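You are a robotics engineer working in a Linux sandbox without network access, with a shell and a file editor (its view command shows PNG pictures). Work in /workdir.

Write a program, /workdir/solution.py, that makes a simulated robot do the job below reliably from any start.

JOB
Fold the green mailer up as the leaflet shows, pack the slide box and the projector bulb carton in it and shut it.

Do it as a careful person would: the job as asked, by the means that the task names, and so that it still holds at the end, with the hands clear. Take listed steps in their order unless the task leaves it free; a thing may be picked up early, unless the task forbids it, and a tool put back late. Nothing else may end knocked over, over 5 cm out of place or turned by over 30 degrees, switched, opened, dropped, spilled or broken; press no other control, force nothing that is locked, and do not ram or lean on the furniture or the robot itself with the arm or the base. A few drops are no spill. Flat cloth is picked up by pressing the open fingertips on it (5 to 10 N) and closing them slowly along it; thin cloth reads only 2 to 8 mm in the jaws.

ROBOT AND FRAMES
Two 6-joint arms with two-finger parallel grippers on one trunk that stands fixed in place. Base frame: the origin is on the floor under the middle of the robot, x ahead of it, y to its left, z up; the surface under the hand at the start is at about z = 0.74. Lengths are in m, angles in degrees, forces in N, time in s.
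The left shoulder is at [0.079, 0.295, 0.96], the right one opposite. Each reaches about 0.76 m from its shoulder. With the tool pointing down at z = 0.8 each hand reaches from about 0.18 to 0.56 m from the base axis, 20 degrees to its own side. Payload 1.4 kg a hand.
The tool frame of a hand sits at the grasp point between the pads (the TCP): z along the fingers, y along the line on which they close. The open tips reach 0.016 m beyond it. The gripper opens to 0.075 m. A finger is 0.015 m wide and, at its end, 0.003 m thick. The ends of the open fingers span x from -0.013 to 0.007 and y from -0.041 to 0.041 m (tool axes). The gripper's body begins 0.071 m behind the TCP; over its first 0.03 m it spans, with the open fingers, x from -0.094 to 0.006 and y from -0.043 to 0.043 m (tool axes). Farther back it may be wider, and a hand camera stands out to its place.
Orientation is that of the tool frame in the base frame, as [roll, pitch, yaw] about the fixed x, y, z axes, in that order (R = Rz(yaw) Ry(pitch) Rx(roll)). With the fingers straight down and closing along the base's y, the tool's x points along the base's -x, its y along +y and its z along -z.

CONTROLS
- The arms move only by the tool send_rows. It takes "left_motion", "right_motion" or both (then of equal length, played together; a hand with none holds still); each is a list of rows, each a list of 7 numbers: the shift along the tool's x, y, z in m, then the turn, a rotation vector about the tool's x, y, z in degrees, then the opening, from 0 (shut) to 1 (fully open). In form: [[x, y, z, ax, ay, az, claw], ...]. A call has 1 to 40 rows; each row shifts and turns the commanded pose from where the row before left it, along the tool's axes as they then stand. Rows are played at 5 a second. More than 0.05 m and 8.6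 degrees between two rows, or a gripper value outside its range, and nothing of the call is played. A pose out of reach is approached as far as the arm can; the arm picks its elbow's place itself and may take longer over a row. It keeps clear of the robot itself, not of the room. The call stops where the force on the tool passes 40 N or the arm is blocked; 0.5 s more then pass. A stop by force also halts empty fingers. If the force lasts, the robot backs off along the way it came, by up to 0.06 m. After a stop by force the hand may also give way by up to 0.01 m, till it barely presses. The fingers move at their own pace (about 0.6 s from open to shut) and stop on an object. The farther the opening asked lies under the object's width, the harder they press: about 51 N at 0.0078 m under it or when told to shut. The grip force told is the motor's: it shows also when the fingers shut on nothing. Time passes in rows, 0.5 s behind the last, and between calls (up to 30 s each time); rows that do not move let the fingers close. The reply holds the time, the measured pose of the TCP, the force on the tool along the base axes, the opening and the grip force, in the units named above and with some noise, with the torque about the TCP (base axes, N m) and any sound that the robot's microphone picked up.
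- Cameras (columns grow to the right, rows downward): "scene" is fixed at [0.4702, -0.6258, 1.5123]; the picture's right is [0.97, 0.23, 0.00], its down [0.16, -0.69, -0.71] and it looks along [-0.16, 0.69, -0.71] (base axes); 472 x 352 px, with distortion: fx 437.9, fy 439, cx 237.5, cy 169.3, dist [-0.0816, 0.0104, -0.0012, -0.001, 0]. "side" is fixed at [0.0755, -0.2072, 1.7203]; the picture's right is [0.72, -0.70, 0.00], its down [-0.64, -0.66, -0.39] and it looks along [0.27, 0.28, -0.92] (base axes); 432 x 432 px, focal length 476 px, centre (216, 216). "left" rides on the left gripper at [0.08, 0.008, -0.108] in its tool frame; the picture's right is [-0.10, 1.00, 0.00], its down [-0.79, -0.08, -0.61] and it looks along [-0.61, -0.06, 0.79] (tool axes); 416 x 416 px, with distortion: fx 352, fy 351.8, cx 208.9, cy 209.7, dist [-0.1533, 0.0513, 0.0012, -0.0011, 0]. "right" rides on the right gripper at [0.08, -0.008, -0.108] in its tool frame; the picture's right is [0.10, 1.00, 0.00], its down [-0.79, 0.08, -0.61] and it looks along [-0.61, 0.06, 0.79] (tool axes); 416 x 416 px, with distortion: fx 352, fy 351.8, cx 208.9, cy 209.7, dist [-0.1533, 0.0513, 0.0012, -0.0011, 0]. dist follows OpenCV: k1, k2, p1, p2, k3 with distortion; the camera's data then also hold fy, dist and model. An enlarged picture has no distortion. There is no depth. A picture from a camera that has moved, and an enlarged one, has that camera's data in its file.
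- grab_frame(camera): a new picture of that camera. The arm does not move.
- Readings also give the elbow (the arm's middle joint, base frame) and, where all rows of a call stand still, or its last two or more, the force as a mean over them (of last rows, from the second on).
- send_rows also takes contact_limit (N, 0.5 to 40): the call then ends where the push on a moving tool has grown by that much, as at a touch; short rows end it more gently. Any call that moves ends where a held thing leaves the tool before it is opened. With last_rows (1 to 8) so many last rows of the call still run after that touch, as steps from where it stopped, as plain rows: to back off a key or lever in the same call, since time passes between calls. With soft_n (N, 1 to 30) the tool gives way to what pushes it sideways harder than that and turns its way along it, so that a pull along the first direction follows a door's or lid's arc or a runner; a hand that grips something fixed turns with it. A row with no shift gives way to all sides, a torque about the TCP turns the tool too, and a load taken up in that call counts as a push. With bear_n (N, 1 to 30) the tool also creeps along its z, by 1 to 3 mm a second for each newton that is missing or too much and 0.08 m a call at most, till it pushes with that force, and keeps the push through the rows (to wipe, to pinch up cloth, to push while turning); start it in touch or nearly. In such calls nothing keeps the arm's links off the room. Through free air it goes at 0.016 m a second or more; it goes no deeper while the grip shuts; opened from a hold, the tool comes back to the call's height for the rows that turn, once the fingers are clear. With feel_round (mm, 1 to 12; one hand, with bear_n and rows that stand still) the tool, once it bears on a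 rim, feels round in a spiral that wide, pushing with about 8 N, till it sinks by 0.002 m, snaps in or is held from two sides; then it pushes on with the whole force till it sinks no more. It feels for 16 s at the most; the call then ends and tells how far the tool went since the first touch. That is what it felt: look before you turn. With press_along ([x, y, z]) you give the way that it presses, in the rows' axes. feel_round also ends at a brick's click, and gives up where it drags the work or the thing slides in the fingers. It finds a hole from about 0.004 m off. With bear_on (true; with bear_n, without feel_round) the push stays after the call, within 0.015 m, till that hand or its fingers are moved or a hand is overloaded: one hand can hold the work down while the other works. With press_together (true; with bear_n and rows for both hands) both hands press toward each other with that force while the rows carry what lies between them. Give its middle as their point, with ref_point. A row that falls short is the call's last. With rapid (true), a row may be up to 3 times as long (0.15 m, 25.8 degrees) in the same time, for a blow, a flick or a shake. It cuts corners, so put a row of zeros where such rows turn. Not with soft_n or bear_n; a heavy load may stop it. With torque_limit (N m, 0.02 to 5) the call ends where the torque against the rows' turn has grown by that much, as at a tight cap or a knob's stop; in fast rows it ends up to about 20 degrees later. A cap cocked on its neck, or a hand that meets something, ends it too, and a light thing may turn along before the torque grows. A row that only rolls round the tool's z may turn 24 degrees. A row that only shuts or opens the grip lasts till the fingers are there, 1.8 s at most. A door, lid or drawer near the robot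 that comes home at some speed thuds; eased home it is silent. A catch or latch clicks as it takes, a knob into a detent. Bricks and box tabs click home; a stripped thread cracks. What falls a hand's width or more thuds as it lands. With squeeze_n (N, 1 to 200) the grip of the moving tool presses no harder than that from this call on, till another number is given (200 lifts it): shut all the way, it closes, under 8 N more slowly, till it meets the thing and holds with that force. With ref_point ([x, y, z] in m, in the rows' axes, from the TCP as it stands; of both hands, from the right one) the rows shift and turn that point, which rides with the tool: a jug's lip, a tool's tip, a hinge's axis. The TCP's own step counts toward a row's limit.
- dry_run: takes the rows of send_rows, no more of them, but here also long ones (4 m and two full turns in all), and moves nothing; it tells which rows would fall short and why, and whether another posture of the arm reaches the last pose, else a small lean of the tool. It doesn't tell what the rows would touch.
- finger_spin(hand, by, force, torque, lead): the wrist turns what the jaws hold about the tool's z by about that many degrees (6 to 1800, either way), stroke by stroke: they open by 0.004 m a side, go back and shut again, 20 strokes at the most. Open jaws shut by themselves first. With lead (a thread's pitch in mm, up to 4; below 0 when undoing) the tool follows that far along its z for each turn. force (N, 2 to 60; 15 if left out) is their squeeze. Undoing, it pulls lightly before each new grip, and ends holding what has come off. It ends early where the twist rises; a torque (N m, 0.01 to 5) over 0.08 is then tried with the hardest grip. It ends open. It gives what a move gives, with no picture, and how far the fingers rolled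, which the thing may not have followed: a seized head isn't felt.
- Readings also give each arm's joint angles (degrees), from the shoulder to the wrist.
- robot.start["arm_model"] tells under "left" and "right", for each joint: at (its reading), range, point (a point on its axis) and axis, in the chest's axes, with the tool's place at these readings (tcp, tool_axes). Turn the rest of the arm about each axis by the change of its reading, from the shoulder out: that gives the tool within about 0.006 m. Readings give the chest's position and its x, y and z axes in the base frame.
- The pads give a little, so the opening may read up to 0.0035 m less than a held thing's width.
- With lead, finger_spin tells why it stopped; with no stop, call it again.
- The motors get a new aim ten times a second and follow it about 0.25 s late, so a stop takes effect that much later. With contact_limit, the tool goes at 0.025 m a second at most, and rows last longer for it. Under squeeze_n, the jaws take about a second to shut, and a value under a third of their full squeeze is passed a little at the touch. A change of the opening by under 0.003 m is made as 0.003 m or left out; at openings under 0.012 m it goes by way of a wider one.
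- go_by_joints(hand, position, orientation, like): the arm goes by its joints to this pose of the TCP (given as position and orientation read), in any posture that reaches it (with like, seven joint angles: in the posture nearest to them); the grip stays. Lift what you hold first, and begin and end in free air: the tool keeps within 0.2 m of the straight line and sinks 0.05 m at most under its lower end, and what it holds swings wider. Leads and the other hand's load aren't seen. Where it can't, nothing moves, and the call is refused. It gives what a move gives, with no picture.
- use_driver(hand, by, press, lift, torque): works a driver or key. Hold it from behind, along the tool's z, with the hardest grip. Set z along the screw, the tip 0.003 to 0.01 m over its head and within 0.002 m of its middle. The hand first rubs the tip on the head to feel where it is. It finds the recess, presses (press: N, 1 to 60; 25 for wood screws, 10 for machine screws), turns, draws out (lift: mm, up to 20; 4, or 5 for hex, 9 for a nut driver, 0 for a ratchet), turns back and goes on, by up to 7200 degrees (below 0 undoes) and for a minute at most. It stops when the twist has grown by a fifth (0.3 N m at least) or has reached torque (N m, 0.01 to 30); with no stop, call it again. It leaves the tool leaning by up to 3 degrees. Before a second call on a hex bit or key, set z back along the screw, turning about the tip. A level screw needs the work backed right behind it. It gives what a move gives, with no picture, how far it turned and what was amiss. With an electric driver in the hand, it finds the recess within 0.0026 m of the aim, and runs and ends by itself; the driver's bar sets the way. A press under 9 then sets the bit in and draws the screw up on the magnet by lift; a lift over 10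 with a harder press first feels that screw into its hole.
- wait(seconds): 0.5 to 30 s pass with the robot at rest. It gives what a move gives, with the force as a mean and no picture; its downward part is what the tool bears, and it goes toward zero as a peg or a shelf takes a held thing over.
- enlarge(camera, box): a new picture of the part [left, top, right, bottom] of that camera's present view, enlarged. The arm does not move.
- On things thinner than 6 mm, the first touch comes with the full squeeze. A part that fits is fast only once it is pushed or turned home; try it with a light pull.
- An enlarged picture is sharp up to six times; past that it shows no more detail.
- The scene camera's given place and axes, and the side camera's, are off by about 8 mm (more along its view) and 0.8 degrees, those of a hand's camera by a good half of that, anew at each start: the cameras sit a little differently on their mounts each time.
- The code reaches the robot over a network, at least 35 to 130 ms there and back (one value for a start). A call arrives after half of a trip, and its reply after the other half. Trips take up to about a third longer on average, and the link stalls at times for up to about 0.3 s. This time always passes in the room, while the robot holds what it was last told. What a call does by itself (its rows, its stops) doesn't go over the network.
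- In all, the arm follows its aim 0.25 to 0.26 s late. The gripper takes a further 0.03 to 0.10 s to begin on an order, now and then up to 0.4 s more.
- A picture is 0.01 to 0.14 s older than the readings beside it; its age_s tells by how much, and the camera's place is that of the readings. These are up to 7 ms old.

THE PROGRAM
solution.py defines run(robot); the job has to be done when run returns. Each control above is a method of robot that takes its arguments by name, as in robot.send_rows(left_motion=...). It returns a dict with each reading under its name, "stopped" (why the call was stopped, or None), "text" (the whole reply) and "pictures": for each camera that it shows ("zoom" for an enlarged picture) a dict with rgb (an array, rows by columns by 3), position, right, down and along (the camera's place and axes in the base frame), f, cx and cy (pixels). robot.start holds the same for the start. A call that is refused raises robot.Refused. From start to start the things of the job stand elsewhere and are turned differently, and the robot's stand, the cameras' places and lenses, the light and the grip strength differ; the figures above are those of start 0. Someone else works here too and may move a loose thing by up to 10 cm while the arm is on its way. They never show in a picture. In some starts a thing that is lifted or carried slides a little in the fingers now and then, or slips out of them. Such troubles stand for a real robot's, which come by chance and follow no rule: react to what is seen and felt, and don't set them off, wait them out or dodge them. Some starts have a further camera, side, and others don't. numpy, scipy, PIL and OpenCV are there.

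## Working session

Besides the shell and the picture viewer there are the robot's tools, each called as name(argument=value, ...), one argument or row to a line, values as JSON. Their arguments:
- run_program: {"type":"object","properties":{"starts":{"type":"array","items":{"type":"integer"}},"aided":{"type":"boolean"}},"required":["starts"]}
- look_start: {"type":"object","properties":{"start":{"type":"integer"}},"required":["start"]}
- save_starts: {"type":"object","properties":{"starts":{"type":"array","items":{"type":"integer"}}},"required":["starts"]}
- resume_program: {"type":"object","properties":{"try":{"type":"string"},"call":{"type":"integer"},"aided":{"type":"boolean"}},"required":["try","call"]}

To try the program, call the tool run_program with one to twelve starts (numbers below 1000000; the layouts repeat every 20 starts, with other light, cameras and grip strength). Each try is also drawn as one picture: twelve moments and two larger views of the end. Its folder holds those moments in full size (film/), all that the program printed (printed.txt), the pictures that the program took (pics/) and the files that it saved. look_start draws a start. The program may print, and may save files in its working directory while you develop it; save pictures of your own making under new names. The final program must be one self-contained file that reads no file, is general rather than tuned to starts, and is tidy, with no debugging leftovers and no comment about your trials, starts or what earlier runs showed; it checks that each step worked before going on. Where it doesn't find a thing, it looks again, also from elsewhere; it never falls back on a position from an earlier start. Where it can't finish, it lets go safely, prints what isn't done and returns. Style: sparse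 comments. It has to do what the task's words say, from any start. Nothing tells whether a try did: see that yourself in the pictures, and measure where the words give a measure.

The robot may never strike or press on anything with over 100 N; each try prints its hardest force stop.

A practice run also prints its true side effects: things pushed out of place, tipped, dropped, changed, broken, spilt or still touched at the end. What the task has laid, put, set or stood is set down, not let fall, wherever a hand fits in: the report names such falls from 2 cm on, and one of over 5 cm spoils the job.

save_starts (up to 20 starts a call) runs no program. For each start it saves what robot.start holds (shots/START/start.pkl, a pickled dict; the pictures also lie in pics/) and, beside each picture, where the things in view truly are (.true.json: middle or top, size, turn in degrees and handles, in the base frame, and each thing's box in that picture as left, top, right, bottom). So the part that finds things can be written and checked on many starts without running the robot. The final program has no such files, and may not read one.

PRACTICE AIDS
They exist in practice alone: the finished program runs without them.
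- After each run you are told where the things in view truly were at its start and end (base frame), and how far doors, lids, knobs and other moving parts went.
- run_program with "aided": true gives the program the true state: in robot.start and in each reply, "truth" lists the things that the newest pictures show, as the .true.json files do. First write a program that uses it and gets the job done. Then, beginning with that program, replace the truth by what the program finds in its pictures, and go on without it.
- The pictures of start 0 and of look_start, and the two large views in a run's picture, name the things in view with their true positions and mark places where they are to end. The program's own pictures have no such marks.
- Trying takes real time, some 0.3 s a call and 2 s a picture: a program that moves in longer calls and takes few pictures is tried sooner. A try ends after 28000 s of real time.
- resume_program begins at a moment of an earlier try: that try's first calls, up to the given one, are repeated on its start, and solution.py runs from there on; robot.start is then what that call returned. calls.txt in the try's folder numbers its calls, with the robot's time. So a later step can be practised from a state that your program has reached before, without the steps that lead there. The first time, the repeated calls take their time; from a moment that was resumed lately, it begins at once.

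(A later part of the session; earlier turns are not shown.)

View /workdir/v/a.png

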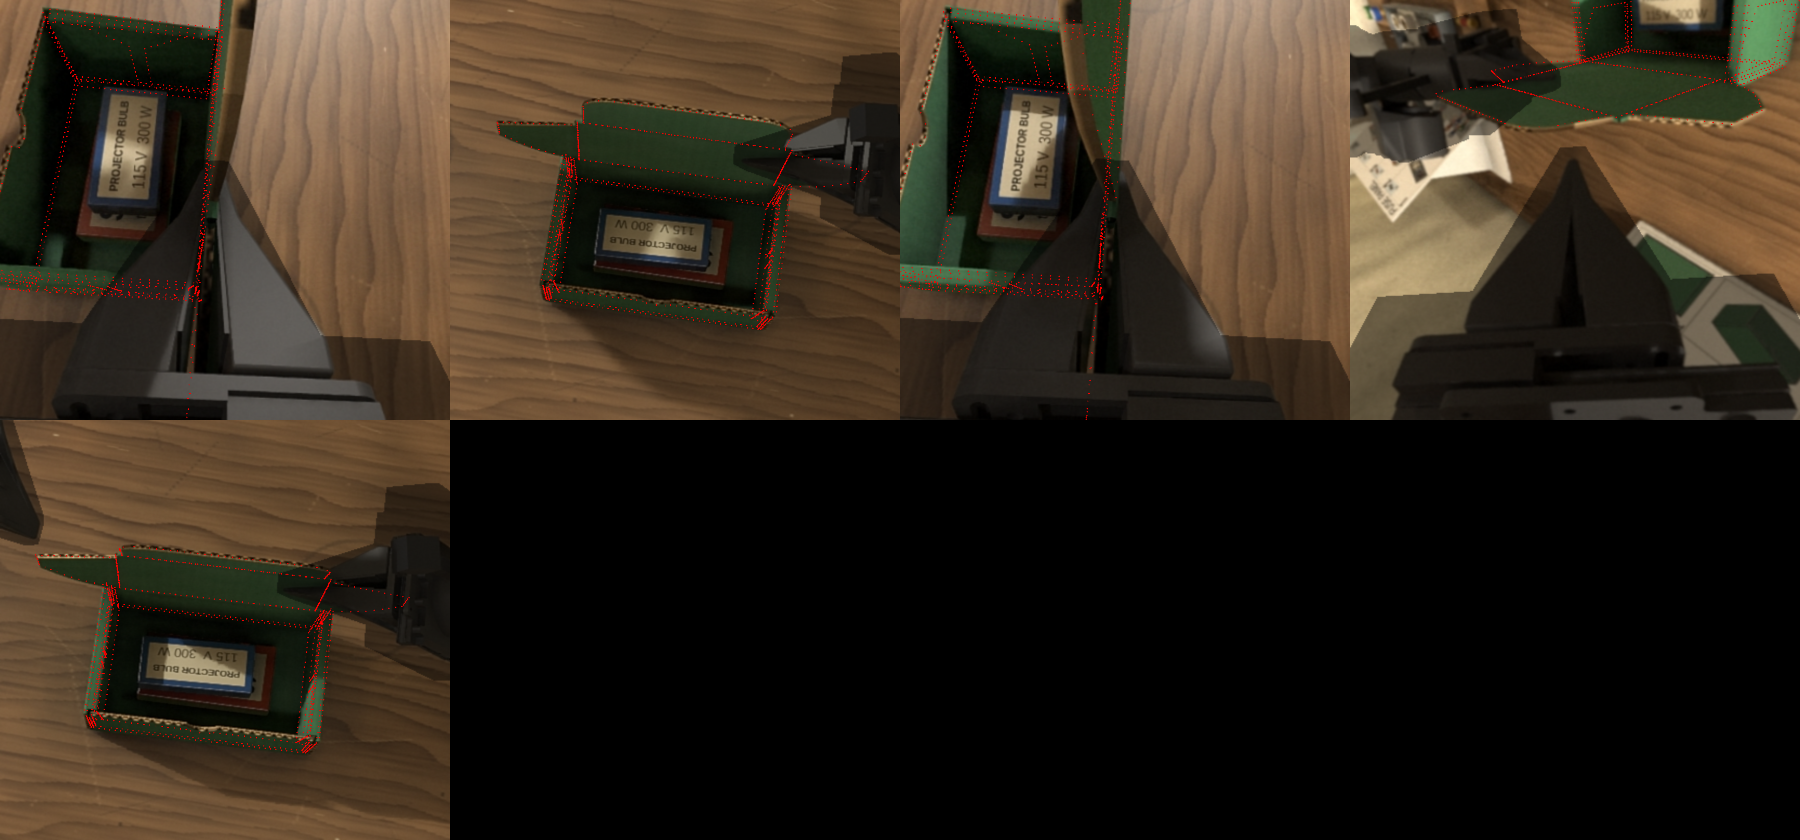

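```bash
cd /workdir && ls && wc -l src/*.py && cat src/arms.py
```

```text
b.sh
cal1.py
cal2.py
cal3.py
clr.py
col.py
d1.py
d10.py
d11.py
d12.py
d13.py
d14.py
d15.py
d2.py
d3.py
d4.py
d5.py
d6.py
d7.py
d8.py
d9.py
dev.py
dry1.py
dry2.py
dry3.py
dry4.py
e1.py
e2.py
e3.py
ed.py
exp.py
exp_roll.py
fake.py
fr1.py
fr2.py
g1.py
g2.py
g3.py
g4.py
g5.py
g6.py
lay.py
lg.sh
lib.py
mont.py
opt.py
p1.py
p10.py
p11.py
p12.py
p13.py
p14.py
p2.py
p3.py
p4.py
p5.py
p6.py
p7.py
p8.py
p9.py
pics
plot.py
pre.py
q1.py
q10.py
q11.py
q2.py
q3.py
q4.py
q5.py
q6.py
q7.py
q8.py
q9.py
runs
shots
show.sh
solution.py
src
st.sh
start0
sv.py
t1.py
v
    23 src/aid.py
   184 src/arms.py
   110 src/base.py
    20 src/cam0.py
    72 src/ctl0.py
   156 src/devkit.py
   124 src/devkit_old.py
    85 src/eyes.py
   883 src/job.py
   155 src/job_old1.py
   606 src/job_old2.py
   694 src/job_old3.py
   778 src/job_old4.py
    45 src/model.py
    65 src/room.py
   232 src/sight.py
    27 src/tools.py
  4259 total


STIFF = np.array([80.0, 80, 80, 10, 10, 10])
FLEX = np.array([0, 0.01, 0.16, 0.33, 0, 0])
SLACK = np.array([0.13, 0.36, 0.16, 0.2, 0.23, 0.17])
FULL = 0.075
TIP = mm(0, 0, 16)


class Trouble(Exception):
    pass


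class Arm:
    """One arm: turns true poses into commands, and readings into true poses."""

    def __init__(self, side, start):
        self.side = side
        self.kin = Kin(start["arm_model"][side], np.array(start["chest position"]))
        self.offset, self.stand = np.zeros(6), np.eye(4)
        self.update(start)
        self.gap, self.cmd, self.adrift = self.opening, self.read, False
        self.taken = None  # where the item in the hand came from
        self.resync()
        self.trail = [self.aim]

    def resync(self):
        self.push, self.way = np.zeros((2, 6))
        self.aim = self.true()
        self.aim_q = self.solve(self.aim)[0]

    def update(self, reply):
        s = self.side
        self.read = pose(reply[s + "_position"], Rot.from_euler("xyz", reply[s + "_orientation"], degrees=True).as_matrix())
        self.q = self.kin.solve(self.read)[0]
        self.force = np.array(reply.get(s + "_mean force", reply[s + "_contact_force"]))
        self.opening = reply[s + "_finger_gap"]

    def torques(self, q, push):
        """Joint torques from the arm's weight, and from a push: a force and a torque at the TCP."""
        F, p, a = self.kin.chain(q)
        centres = np.array([p[0], (p[1] + p[2]) / 2, (p[2] + p[3]) / 2, p[4], p[5], at(F, [-0.04, 0, -0.08])])
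        weights = 9.81 * np.array([0, 1.2, 1.0, 0.5, 0.4, 0.7])
        moment = np.cumsum((weights[:, None] * centres)[::-1], 0)[::-1] - np.cumsum(weights[::-1])[::-1, None] * p
        return (a * np.cross(moment, -Z)).sum(1), np.cross(a, F[:3, 3] - p) @ push[:3] + a @ push[3:]

    def bent(self, q):
        return q + FLEX * np.subtract(*self.torques(q, self.push))

    def true_q(self):
        return self.bent(self.q) + self.offset

    def true(self):
        return self.stand @ self.kin.chain(self.true_q())[0]

    def solve(self, T):
        return self.kin.solve(inv(self.stand) @ T)

    def raised(self, T, height):
        """T lifted to that height, or as near it as the arm reaches: a list of one pose or none."""
        lifts = np.arange(height - T[2, 3], 0, -0.02)
        return [P for P in (pose(Z * lift) @ T for lift in lifts) if self.solve(P)[1] > 4][:1]

    def long_roll(self, T):
        """The wrist's roll on the way to T, where it is so long that the shortest turn might go the wrong way round."""
        roll = (self.solve(T)[0] - self.aim_q)[5] * (self.kin.axis[5] @ self.kin.tool[:3, 2])
        return roll if abs(roll) > 130 else 0.0

    def order(self, T, gap, push, tip):
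        """The command that takes the tool to the true pose T, where it pushes with that force. At the end of its reach it leans about its tip."""
        for leaned in range(16):
            q, spare = self.solve(T)
            way = np.clip(self.way + (q - self.aim_q) / 0.08, -1, 1)
            weight, load = self.torques(q, push)
            motors = q - self.offset - FLEX * (weight - load) + np.degrees(load / STIFF) + SLACK * way
            motors[5] += np.clip(np.clip(motors[5], self.kin.lo[5] + 2, self.kin.hi[5] - 2) - motors[5], -6, 6)
            cmd = self.kin.chain(motors)[0]
            if spare > -3 and self.kin.solve(cmd)[1] > 1.5:
                break
            T = about(at(T, tip), np.cross(T[:3, 2], (at(T, -10 * TIP) - self.kin.point[0]) * [1, 1, 0]), 1) @ T
        else:
            raise Trouble(f"the {self.side} hand cannot reach {T[:3, 3].round(3)}")
        log_lean(leaned)
        self.trail = self.trail + [T] if push.any() else [T]
        self.aim, self.aim_q, self.way, self.gap, self.push = T, q, way, gap, push
        return cmd, float(np.clip(gap / FULL, 0, 1))

    def relative(self, orders):
        rows = []
        for cmd, claw in orders:
            D, self.cmd = inv(self.cmd) @ cmd, cmd
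            rows.append([*map(float, D[:3, 3]), *map(float, turn_of(D[:3, :3])), claw])
        return rows


class Goal:
    """A tool pose, an opening and a push; what is None stays. The tool's point tip goes there in a line, and bears the push."""

    def __init__(self, T=None, gap=None, push=None, tip=TIP, twist=0.0):
        self.T, self.gap, self.push, self.tip, self.twist = T, gap, push, tip, twist


class Arms:
    def __init__(self, robot):
        self.robot, self.now, self.clicks = robot, robot.start, 0
        self.arm = {s: Arm(s, robot.start) for s in SIDES}

    def __getitem__(self, side):
        return self.arm[side]

    def take(self, reply):
        self.now = reply
        self.clicks += "click" in reply["text"]
        for a in self.arm.values():
            a.update(reply)

    def wait(self, seconds):
        self.take(self.robot.wait(seconds=seconds))

    def go(self, paths, step=0.03, turn=7.5, rest=0, **options):
        """Moves the hands through their lists of goals, in step with each other."""
        paths = {s: p if isinstance(p, list) else [p] for s, p in paths.items()}
        plans = {s: copy(self[s]) for s in paths}
        rows = {s: [] for s in paths}
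        for k in range(max(map(len, paths.values()))):
            legs, n = {}, 1
            for s, path in paths.items():
                a, g = plans[s], path[k] if k < len(path) else Goal()
                T = a.aim if g.T is None else g.T
                A, B, roll = a.aim @ pose(g.tip), T @ pose(g.tip), a.long_roll(T)
                push = a.push if g.push is None else np.r_[g.push, np.cross(B[:3, :3] @ g.tip, g.push) + g.twist * Z]
                legs[s] = (A, B, roll, g.tip, np.r_[a.gap, a.push], np.r_[a.gap if g.gap is None else g.gap, push])
                n = max(n, np.linalg.norm(B[:3, 3] - A[:3, 3]) / step, np.linalg.norm(push - a.push) / 5,
                        50 * np.linalg.norm(turn_of(A[:3, :3].T @ blend(A, B, 0.02, roll)[:3, :3])) / turn)
            for f in np.linspace(0, 1, int(np.ceil(n - 1e-6)) + 1)[1:]:
                for s, (A, B, roll, tip, old, new) in legs.items():
                    mix = old + f * (new - old)
                    rows[s].append(plans[s].order(blend(A, B, f, roll) @ pose(-tip), mix[0], mix[1:], tip))
        for s in paths:
            vars(self[s]).update(vars(plans[s]))
        self.play({s: r + r[-1:] * rest for s, r in rows.items()}, **options)
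        for a in map(self.arm.get, paths):
            if a.adrift and not a.push.any() and at(a.aim, TIP)[2] > 0.785:
                self.wait(0.5)
                log('drift')
                a.cmd, a.adrift = a.kin.chain(a.q + SLACK * a.way)[0], False

    def play(self, orders, **options):
        """Sends the commands. A call that ends because a row falls a little short, because card slips from the fingers or at a single jolt, goes on."""
        jolts = 0
        while all(orders.values()):
            arms = [self[s] for s in orders]
            passed = {s: [self[s].cmd] + [cmd for cmd, _ in o] for s, o in orders.items()}
            rows = {s + "_motion": self[s].relative(o[:40]) for s, o in orders.items()}
            long = any(np.linalg.norm(r[:3]) > 0.049 or np.linalg.norm(r[3:6]) > 8.5 for rs in rows.values() for r in rs)
            self.take(self.robot.send_rows(**rows, **options, **({"rapid": True} if long else {})))
            stopped, done, fatal = self.now["stopped"], 40, False
            shorts = re.findall(r"(left|right) hand out of reach.*?row (\d+).*?short by ([\d.]+) m and ([\d.]+)", self.now["text"])
            if stopped:
                log('STOP ' + stopped[:90])
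                row, slipped = re.search(r"row (\d+)", stopped), "held thing" in stopped
                done, jolts = int(row[1]) if row else 40, jolts + (not slipped)
                if slipped:
                    fatal = any(a.taken is not None for a in arms)
                else:
                    fatal = jolts > 1 or any(np.linalg.norm(a.push[:3]) > 19 for a in arms)
                    done = np.argmin(sum(np.linalg.norm([T[:3, 3] - self[s].read[:3, 3] for T in passed[s][:done]], axis=1) for s in orders))
                for a in arms:
                    a.cmd, a.adrift, a.taken = a.read, True, None if slipped else a.taken
            elif shorts:
                log(f'SHORT {shorts}')
                done, fatal = int(shorts[0][1]), any(float(m) > 0.02 or float(deg) > 12 for *_, m, deg in shorts)
                for s in orders:
                    self[s].cmd = passed[s][done]
                for s, _, m, deg in shorts:
                    step = np.linalg.norm(misfit(*passed[s][done - 1:done + 1]).reshape(2, 3), axis=1) @ (500, 1)
                    back = min(1, (500 * float(m) + float(deg)) / (step + 1e-6))
                    self[s].cmd, self[s].adrift = blend(self[s].cmd, passed[s][done - 1], back), True
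            if fatal:
                for a in arms:
                    a.resync()
                raise Trouble(f"a move ended early ({stopped or 'out of reach'})")
            orders = {s: o[done:] for s, o in orders.items()}
```

```bash
cd /workdir && sed -n 1,420p src/job.py
```

```text
def pad(gap):
    """The inner corner of the outer finger's tip, as a point of a left hand."""
    return np.array([0, gap / 2, 0.016])


def behind(end, degrees, r, v, off):
    """The point off mm outside the back wall (end 1) or the front wall (end -1), r from its crease."""
    c, s = np.cos(np.radians(degrees)), np.sin(np.radians(degrees))
    return np.array([end * (51.7 + r * c + off * s), v, r * s - off * c])


def fold_force(end, degrees, r, rest=0.0, down=0.0):
    """What it takes to hold a wall there, plus a share of that toward the crease."""
    a = np.radians(degrees)
    force = 4.7 * np.clip(degrees - rest, 0, 0.45 * degrees + 3) / r
    return force * np.array([-end * (np.sin(a) + down * np.cos(a)), 0, np.cos(a) - down * np.sin(a)])


def lid_pose(degrees):
    return panel_poses(np.eye(4), {"back": 89.5, "lid": degrees})["lid"]


def side_creases(side):
    return [f"{side} {part}" for part in ("outer", "top", "inner")]


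def slack(goal):
    goal.push = np.zeros(3)
    return goal


WORK = station(0.4)
REST = placed((280, 420, 960), lean(0, 0, X))
TOUR = ((15, 90, -120, -40, -20, 240), (0, -20, 110, -60, -20, 260), (15, 40, 110, 60, 80, 330), (45, -20, -10, 20, 60, 320),
        (45, -40, -100, -40, 80, 240), (65, -10, -80, -60, 40, 320), (65, -10, -90, -20, 40, 310), (55, 0, -40, 40, -20, 330),
        (50, 10, -50, 40, 20, 310), (10, 90, 50, 60, 80, 280), (0, -10, -70, 0, 60, 240), (35, -40, -100, -40, -60, 220))
# The hand's tilt, bearing and roll while a flap of the lid is at 0, 30, 90, 120, 150 and 170 degrees.
TUCK_POSTURES = ((50, 50, 45, 42, 40, 40), (-8, -4, 14, 35, 58, 70), (0, 0, 20, 60, 120, 150))
WING_POSTURES = ((58, 58, 58, 58, 62, 64), (-12, -7, 14, 24, 42, 54), (-5, -15, 0, 0, 0, 0))
# By the lid's angle: the tuck's bend, the fingertip's place on it, its push inward and down, and the hand's tilt.
FORK = np.array([(0, 102, 30, 0, 5, 8), (8, 105, 30, 0, 5, 5), (15, 108, 30, 0, 5.5, 0), (30, 112, 32, 0, 6.5, 0), (38, 113, 34, 0, 7, -2),
                 (45, 114, 35, 0.3, 7.5, -4), (52, 114, 35, 0.7, 8, -7), (59, 114, 35, 1, 8, -12), (67, 114, 35, 1.2, 8, -19)]).T


class Job:
    def __init__(self, robot):
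        self.robot, self.arms = robot, Arms(robot)
        self.eyes = Eyes(robot, self.arms)
        self.frame = self.home = np.eye(4)
        self.angle = dict.fromkeys(CREASES, 0.0)
        self.item, self.loose = {}, []

    def goal(self, side, T, gap=None, push=(0, 0, 0), tip=TIP):
        """A goal given for the left hand in the mailer's frame; the right hand takes its mirror image."""
        flip = np.array([1, 1 if side == "left" else -1, 1])
        return Goal(self.frame @ sided(side, T), gap, self.frame[:3, :3] @ (flip * push), flip * tip)

    def point(self, side, p, R, gap=None, push=(0, 0, 0), tip=TIP):
        return self.goal(side, placed(p, R, tip), gap, push, tip)

    def where(self, side, tip=TIP):
        """Where a point of the hand is, in mm and as a left hand would have it."""
        return 1000 * at(sided(side, inv(self.frame) @ self.arms[side].true()), tip)

    def move(self, side, *goals, **options):
        self.arms.go({side: list(goals)}, **options)

    def press(self, side, force=18):
        """Bears down where the hand is, as hard as its soft wrist allows."""
        a = self.arms[side]
        give = np.degrees(np.abs(a.torques(a.aim_q, np.r_[Z, np.cross(a.aim[:3, :3] @ TIP, Z)])[1] / STIFF)).max()
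        self.move(side, Goal(push=-Z * min(force, 10 / give)))

    def hold(self, side, u, v, R, gap=0.06, force=18):
        self.unload(side)
        self.move(side, self.point(side, (u, v, 45), R, gap), self.point(side, (u, v, 14), R), step=0.025)
        self.move(side, self.point(side, (u, v, 2), R), step=0.004)
        self.press(side, force)

    def against(self, side, goals, **options):
        """Moves one hand while the other, which holds the mailer, takes up its push."""
        holder, braces = self.arms[other(side)], []
        for g in goals:
            level = g.push * [1, 1, 0]
            braces.append(Goal(push=holder.push[2] * Z - 0.7 * level, twist=-0.7 * np.cross(at(g.T, g.tip) - at(holder.aim, TIP), level)[2]))
        self.arms.go({side: goals, holder.side: braces}, **options)

    def rise(self, side, height=0.05):
        a = self.arms[side]
        self.move(side, Goal(a.aim, push=np.zeros(3)), Goal(pose(Z * height) @ a.aim))

    def holds(self, side):
        return self.arms[side].push.any()

    def unload(self, side, height=0.035):
        if self.holds(side):
            self.rise(side, height)

    def withdraw(self):
        """Sets down what the hands carry, lets go of what they hold or push, and takes them back the way they came."""
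        for s, a in self.arms.arm.items():
            if a.taken is not None:
                with suppress(Trouble):
                    self.travel(s, pose(0.012 * Z) @ a.taken, height=0.84)
                    self.put(s, a.taken)
            here = np.argmin([np.linalg.norm(misfit(T, a.true()) * np.repeat((1, 0.002), 3)) for T in a.trail])
            with suppress(Trouble):
                self.move(s, *[Goal(T, push=0 * Z) for T in a.trail[here::-1]])
            with suppress(Trouble):
                self.move(s, Goal(gap=a.opening + 0.008, push=0 * Z), rest=3, squeeze_n=200)
                self.move(s, Goal(a.aim @ pose(-0.06 * Z)), step=0.015)
            with suppress(Trouble):
                self.retire(s)

    @contextmanager
    def attempt(self, doubt={}):
        """If the step inside goes wrong, the hands are drawn back and the mailer is looked at anew."""
        try:
            yield
        except Trouble as trouble:
            print(f"Drawing back, as {trouble}.")
            self.withdraw()
            self.locate(doubt)

    def insist(self, step, least, tries=4):
        """Repeats a step till the creases in least are seen to stay folded that far."""
        for attempt in range(tries + 1):
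            short = [c for c in least if self.angle[c] < least[c]]
            if not short:
                return
            if attempt == tries:
                raise Trouble(f"the crease '{short[0]}' does not stay folded")
            with self.attempt(dict.fromkeys(least, (0, 120))):
                step(attempt)

    def slide(self, target):
        """One stroke of two fingertips that slide the mailer toward the target. They creep ahead of it on the way."""
        flanks = mm((0, 135, 0), (0, -135, 0))
        share = min(1, 0.125 / np.linalg.norm(at(target, flanks) - at(self.frame, flanks), axis=1).max())
        goal, beyond = (blend(self.frame, target, share * gain) for gain in (1, 1.33))
        strokes = {}
        for s, sign in zip(SIDES, (1, -1)):
            for spot in mm((-15, 135, 1), (20, 125, 1), (35, 110, 1), (70, 102, 1)) * (1, sign, 1):
                spot = spot - (at(inv(goal) @ beyond, spot) - spot) / 2
                strokes[s] = at(self.frame, spot), at(beyond, spot)
                if min(p[0] for p in strokes[s]) > 0.235:
                    break

        def both(end, up=0.0, down=0.0, pull=0.0):
            return {s: Goal(pose(p[end] + up * Z) @ sided(s, placed((0, 0, 0), lean(15, 0, X))), 0, pull * unit(p[1] - p[0]) - down * Z) for s, p in strokes.items()}

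        for s, g in both(0, 0.02).items():
            self.travel(s, g.T, 0, 0.8)
        self.arms.go(both(0, 0.002), step=0.005)
        self.arms.go(both(0, 0, 7))
        with suppress(Trouble):
            self.arms.go({s: [g, both(1, 0, 7, 3)[s]] for s, g in both(0, 0, 7, 3).items()}, step=0.012, rest=1)
            for _ in range(3):
                lag = {s: (strokes[s][1] - at(self.arms[s].true(), TIP)) * [1, 1, 0] for s in SIDES}
                log('lag ' + ' '.join(f3(lag[s][:2]) + f3(self.arms[s].force, 1) for s in SIDES))
                if max(map(np.linalg.norm, lag.values())) < 0.005:
                    break
                self.arms.go({s: Goal(pose(np.clip(0.8 * lag[s], -0.012, 0.012)) @ self.arms[s].aim) for s in SIDES}, step=0.006, rest=1)
        self.arms.go({s: Goal(pose((at(a.true(), TIP) - at(a.aim, TIP)) * [1, 1, 0]) @ a.aim, push=-4 * Z) for s, a in self.arms.arm.items()})
        self.arms.go({s: [Goal(push=0 * Z), Goal(pose(0.035 * Z) @ a.aim)] for s, a in self.arms.arm.items()})
        self.frame = goal
        self.see()

    def lies(self, target, leeway=1.0):
        return np.abs(misfit(target, self.frame)[[0, 1, 5]] / (0.008, 0.01, 2.5)).max() < leeway

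    def drag(self, target, leeway=1.0):
        """Slides the mailer to the target, unless it is there within the leeway."""
        for attempt in range(8):
            if self.lies(target, max(1, attempt / 3) if attempt else leeway):
                return
            with self.attempt():
                self.slide(target)
        raise Trouble("the mailer does not slide into place")

    def pry(self, side, u, v, inward, degrees, margin=4):
        """Lifts a flat flap. One fingertip stands beyond its crease, the other pad grips its edge, and the hand rocks over."""
        way = -1 if inward @ X > 0.5 else 1
        axis, upright = np.cross(Z, inward), axes(-Z, -way * inward)
        R, toe = rot(axis, -3) @ upright, pad(way * FULL)
        start = np.array([u, v, -1.5]) - margin * inward
        foot = start + 75 * inward + 3 * Z
        self.move(side, self.point(side, start + 40 * Z, R, FULL, tip=toe), self.point(side, start + 10 * Z, R, tip=toe))

        def rocked(a):
            return self.point(side, foot, rot(axis, a) @ upright, 0.045, -21 * Z, pad(-way * (FULL - margin / 1000)))

        with suppress(Trouble):
            planted = self.point(side, start + 55 * inward + 2.5 * Z, R, push=-24 * Z, tip=pad(-way * 0.035))
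            self.move(side, self.point(side, start, R, tip=toe), planted, step=0.004)
            self.move(side, Goal(gap=0.045), rocked(1), turn=0.5, squeeze_n=8)
            log('pry1', side)
            self.move(side, rocked(4), rocked(degrees), turn=7, rest=8, squeeze_n=14)
            log('pry2', side)
        a = self.arms[side]
        self.move(side, Goal(gap=a.opening + 0.005, push=0 * Z), Goal(pose(0.03 * Z) @ a.aim), squeeze_n=200)

    def reaches(self, side, *poses):
        return all(self.arms[side].solve(pose(Z * lift) @ T)[1] > 4 for T in poses for lift in (0, 0.05))

    def grasp(self, side, places, steep=False):
        return next((G for G in grasps(steep) if self.reaches(side, *(T @ G for T in places))), None)

    def travel(self, side, T, gap=None, height=0.86):
        """Goes up, across and down to T."""
        self.unload(side)
        a = self.arms[side]
        self.move(side, *[Goal(P, gap) for P in (*a.raised(a.aim, height), *a.raised(T, height), T)])

    def spot_item(self, name, near):
        """Takes a close look whether the item is about there, and notes its pose if so."""
        views = self.eyes.look(at(near, ring(name, 0)), 0.5, 26)
        score, T = match_label(views, name, near)
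        log_item(views, name, near, T, score)
        if score > 0.55:
            self.item[name] = T
        return score > 0.55

    def make_way(self, side):
        self.move(side, self.point(side, (-30, 230, 130), lean(15, 10)))

    def viewpoints(self, sides):
        """Yields once as the hands are, and then from each of a few other places."""
        yield
        for y in (300, 80):
            for side in sides:
                self.retire(other(side))
                self.travel(side, sided(side, placed((300, y, 930), lean(0, 12))), 0)
                self.arms.wait(0.5)
                yield

    def find(self, name):
        """Looks for an item where it was, and then all over the table."""
        if name in self.item and self.spot_item(name, self.item[name]):
            return
        order = 1 if name == "slide box" else -1
        for _ in self.viewpoints(SIDES[::order]):
            for half in TABLE_HALVES[::order]:
                if any(self.spot_item(name, T) for T in candidates(self.eyes.look(half, 0.15), name)[:3]):
                    return
        raise Trouble(f"the {name} is not found")

    def pick(self, name, plan):
        """Takes an item up. The plan gives the hand, the grasp and the place to go to for the pose that the item has."""
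        width = SIZE[name][1]
        for _ in range(6):
            side, G, place = plan(self.item[name])
            was = self.item[name]
            self.travel(side, pose(0.045 * Z) @ was @ G, min(FULL, width + 0.024))
            over = self.arms[side].aim
            self.find(name)
            moved = misfit(was, self.item[name])
            if np.linalg.norm(moved[:2]) > 0.012 or abs(moved[5]) > 10 or not np.allclose(self.arms[side].aim, over):
                continue
            T = self.item[name] @ G
            self.move(side, Goal(pose(0.03 * Z) @ T), Goal(T), step=0.01)
            self.move(side, Goal(gap=0), rest=7, squeeze_n=20)
            log('picked', side)
            if abs(self.arms[side].opening - width) < 0.005:
                self.arms[side].taken = T
                return side, G, place
            self.move(side, Goal(gap=FULL), Goal(pose(0.08 * Z) @ T), rest=1, squeeze_n=200)
            self.find(name)
        raise Trouble(f"the {name} cannot be picked up")

    def put(self, side, T):
        a = self.arms[side]
        self.move(side, Goal(T, push=-2 * Z), step=0.004, rest=2)
        log('put', side)
        a.taken = None
        self.move(side, Goal(gap=a.opening + 0.006, push=0 * Z), rest=3, squeeze_n=200)

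    def parking(self, name, T, needed, wanted):
        """A hand, a grasp and a place for the item at T: off the ground that is needed, and if it can be off that wanted later."""
        side = "left" if T[1, 3] > 0 else "right"
        others = [footprint(n, P, 0.02) for n, P in self.item.items() if n != name]
        for ground in (Ground(needed + wanted + others), Ground(needed + others)):
            for place in spots(side):
                if ground.around(footprint(name, place)) > 0.014:
                    for spot in (place, place @ pose(R=rot(Z, 180))):
                        G = self.grasp(side, [T, spot])
                        if G is not None:
                            return side, G, spot
        raise Trouble(f"there is no place for the {name}")

    def clear(self, name, needed, wanted=()):
        """Takes an item off the ground that is needed; if no more ground is wanted, to where it is easy to take."""
        for _ in range(4):
            T = self.item[name]
            handy = wanted or self.grasp("left" if T[1, 3] > 0 else "right", [T], steep=True) is not None
            if handy and Ground(needed).around(footprint(name, T)) > 0.008:
                return True
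            with self.attempt():
                side, G, spot = self.pick(name, lambda T: self.parking(name, T, needed, list(wanted)))
                self.travel(side, pose(0.012 * Z) @ spot @ G, height=0.775)
                self.put(side, spot @ G)
                self.move(side, Goal(pose(0.07 * Z) @ spot @ G))
                self.item[name] = spot
            self.find(name)
        return False

    def retire(self, *sides):
        """Takes the hands out of the way, to where their cameras overlook the table."""
        self.arms.go({s: [Goal(T) for T in (*self.arms[s].raised(self.arms[s].aim, 0.9), sided(s, REST))] for s in sides}, step=0.045, turn=8, rest=2)

    def tour(self, side):
        """Pictures of the blank from the hand's camera, in many postures."""
        centre = np.clip(at(self.frame, mm(60, 0, 0)), (0.35, -0.09, 0), (0.41, 0.09, 1))
        mount, views = self.eyes.mount["left"], []
        for *posture, x, y, distance in TOUR:
            R = aimed(*posture)
            T = pose(centre) @ sided(side, pose(mm(x, y, 0) - R @ at(mount, mm(0, 0, distance)), R))
            try:
                self.move(side, Goal(T), step=0.045, turn=8, rest=2)
                views.append(self.eyes.grab(side))
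            except Trouble:
                pass
        self.move(side, Goal(pose([0.3, 0, 0.95]) @ sided(side, pose(0.25 * Y, lean(0)))), step=0.045, turn=8)
        self.retire(side)
        return views

    def survey(self):
        """Finds the blank, and uses it to learn where the arms and the cameras truly are."""
        self.retire(*SIDES)
        for _ in range(4):
            views = [self.eyes.grab(name) for name in self.eyes.lens]
            self.frame = scan([(v, v.green, faces(self.angle, 0.022)) for v in views], pose([0.33, 0, TABLE + HALF]), 0.25, 70, 14)[0]
            points = at(self.frame, 1.2 * RIM)
            views = [self.eyes.zoom(name, points) for name in self.eyes.fixed] + self.tour("left") + self.tour("right")
            views += [self.eyes.zoom(name, points) for name in self.eyes.fixed]
            views = [v for v in views if self.eyes.align(v, self.frame, 0.07)]
            if min(sum(v.name == s for v in views) for s in SIDES) < 7:
                continue
            self.frame, misfits = self.eyes.calibrate(views, self.frame)
            log_survey(views, misfits)
            for s in SIDES:
                self.arms[s].resync()
            if np.sort(misfits)[-2] < 2.5:
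                return
        raise Trouble("the mailer is not found")

    def see(self, doubt={}):
        """Looks where the mailer is and how it is folded. The creases in doubt may be anywhere in their ranges."""
        extremes = [faces({**self.angle, **{c: span[k] for c, span in doubt.items()}}, 0.02) for k in (0, 1)]
        views = self.eyes.look(at(self.frame, np.vstack(extremes)))
        if views:
            frame, angle, share = track(views, self.frame, self.angle, doubt, self.loose)
            log_see(views, frame, angle, doubt, share)
            if share < 0.35:
                raise Trouble("the mailer is not where it should be")
            self.frame, self.angle = pose([*frame[:2, 3], TABLE + HALF], rot(Z, swing(X, frame[:3, 0], Z))), angle

    def locate(self, doubt={}):
        """Looks for the mailer where it was, and then all round."""
        with suppress(Trouble):
            return self.see(doubt)
        for _ in self.viewpoints(SIDES):
            views = [self.eyes.grab(name) for name in self.eyes.lens]
            self.frame = scan([(v, v.green, faces(self.angle, 0.016)) for v in views], self.frame, 0.16, 45, 14)[0]
            with suppress(Trouble):
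                return self.see(doubt)
        raise Trouble("the mailer is not found")

    def watch(self, *sides):
        """Takes the hands to where their cameras see the mailer from the side."""
        self.arms.go({s: self.point(s, (-10, 215, 120), lean(30, 0, X), FULL) for s in sides}, rest=2)

    def square(self):
        """Clears the table and slides the blank in front of the robot, little farther out than it has reached so far."""
        for name in SIZE:
            self.find(name)
        self.home = station(np.clip(at(self.frame, RIM)[:, 0].max() + 0.008 - LENGTH, 0.27, 0.305))
        cleared = {name: self.clear(name, sweep(self.frame, self.home), ELBOW_ROOM) for name in SIZE}
        self.locate()
        self.drag(self.home)
        for name in SIZE:
            if not cleared[name]:
                self.find(name)
            if not self.clear(name, ELBOW_ROOM):
                raise Trouble(f"the {name} stays in the way")

    def lift_back(self):
        """A finger slips under the ear and lifts the back wall, as far as the holding hand leaves it room."""
        gap, room = 0.06, self.frame[0, 3] > 0.29
        tip, most, stiff = pad(gap), 107 if room else 70, 2 * (self.angle["back"] < 12)

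        def finger(a, v=66):
            R = aimed(np.interp(a, (70, 120), (81, 71)), np.interp(a, (70, 100), (5, -2)), np.clip(a - 42, 0, 70))
            return self.point("left", behind(1, a, 55, v, 2), R, gap, fold_force(1, a, 55, 15) + np.interp(a, (35, 70), (stiff, 0)) * Z, tip)

        def wedge(p, tilt=69, push=(0, 0, 0)):
            return self.point("left", p, aimed(tilt, 5), gap, push, tip)

        self.move("left", self.point("left", (70, 165, 70), aimed(30, 25), gap, tip=tip), wedge((95, 150, 25)))
        self.hold("right", *((-24, 45) if room else (268 - 1000 * self.frame[0, 3], 22)), lean(42, 0, X), 0.05)
        self.move("left", wedge((95, 142, 1)), wedge((95, 140, 1), push=(0, 0, -1.5)), wedge((95, 100, 1), push=(0, -1.5, -1.5)), step=0.008)
        self.against("left", [wedge((95, 88, 1), push=(0, -2.5, -1.5)), wedge((95, 66, 1), push=(0, -4, -1))], step=0.004, rest=3)
        log('wedged', 'left')
        self.against("left", [wedge((96, 66, 10), 72, (0, -2, 2)), finger(27)], turn=3)
        log('under', 'left')
        self.against("left", [finger(a) for a in np.linspace(34, most, most // 10)])
        self.arms.wait(8)
        log('raised', 'left')
        self.against("left", [slack(finger(*k)) for k in ((0.75 * most, 70), (0.6 * most, 74), (0.47 * most, 78), (0.47 * most, 150))])
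        self.rise("right", 0.03)
        self.move("left", self.point("left", (60, 200, 120), aimed(45, -20)))
        self.see({"back": (0, 90), "left back ear": (0, 50)})

    def raise_back(self):
        def lifted():
            return at(panel_poses(np.eye(4), self.angle)["left back ear"], mm(95, 127, 0))[2]

        def step(attempt):
```

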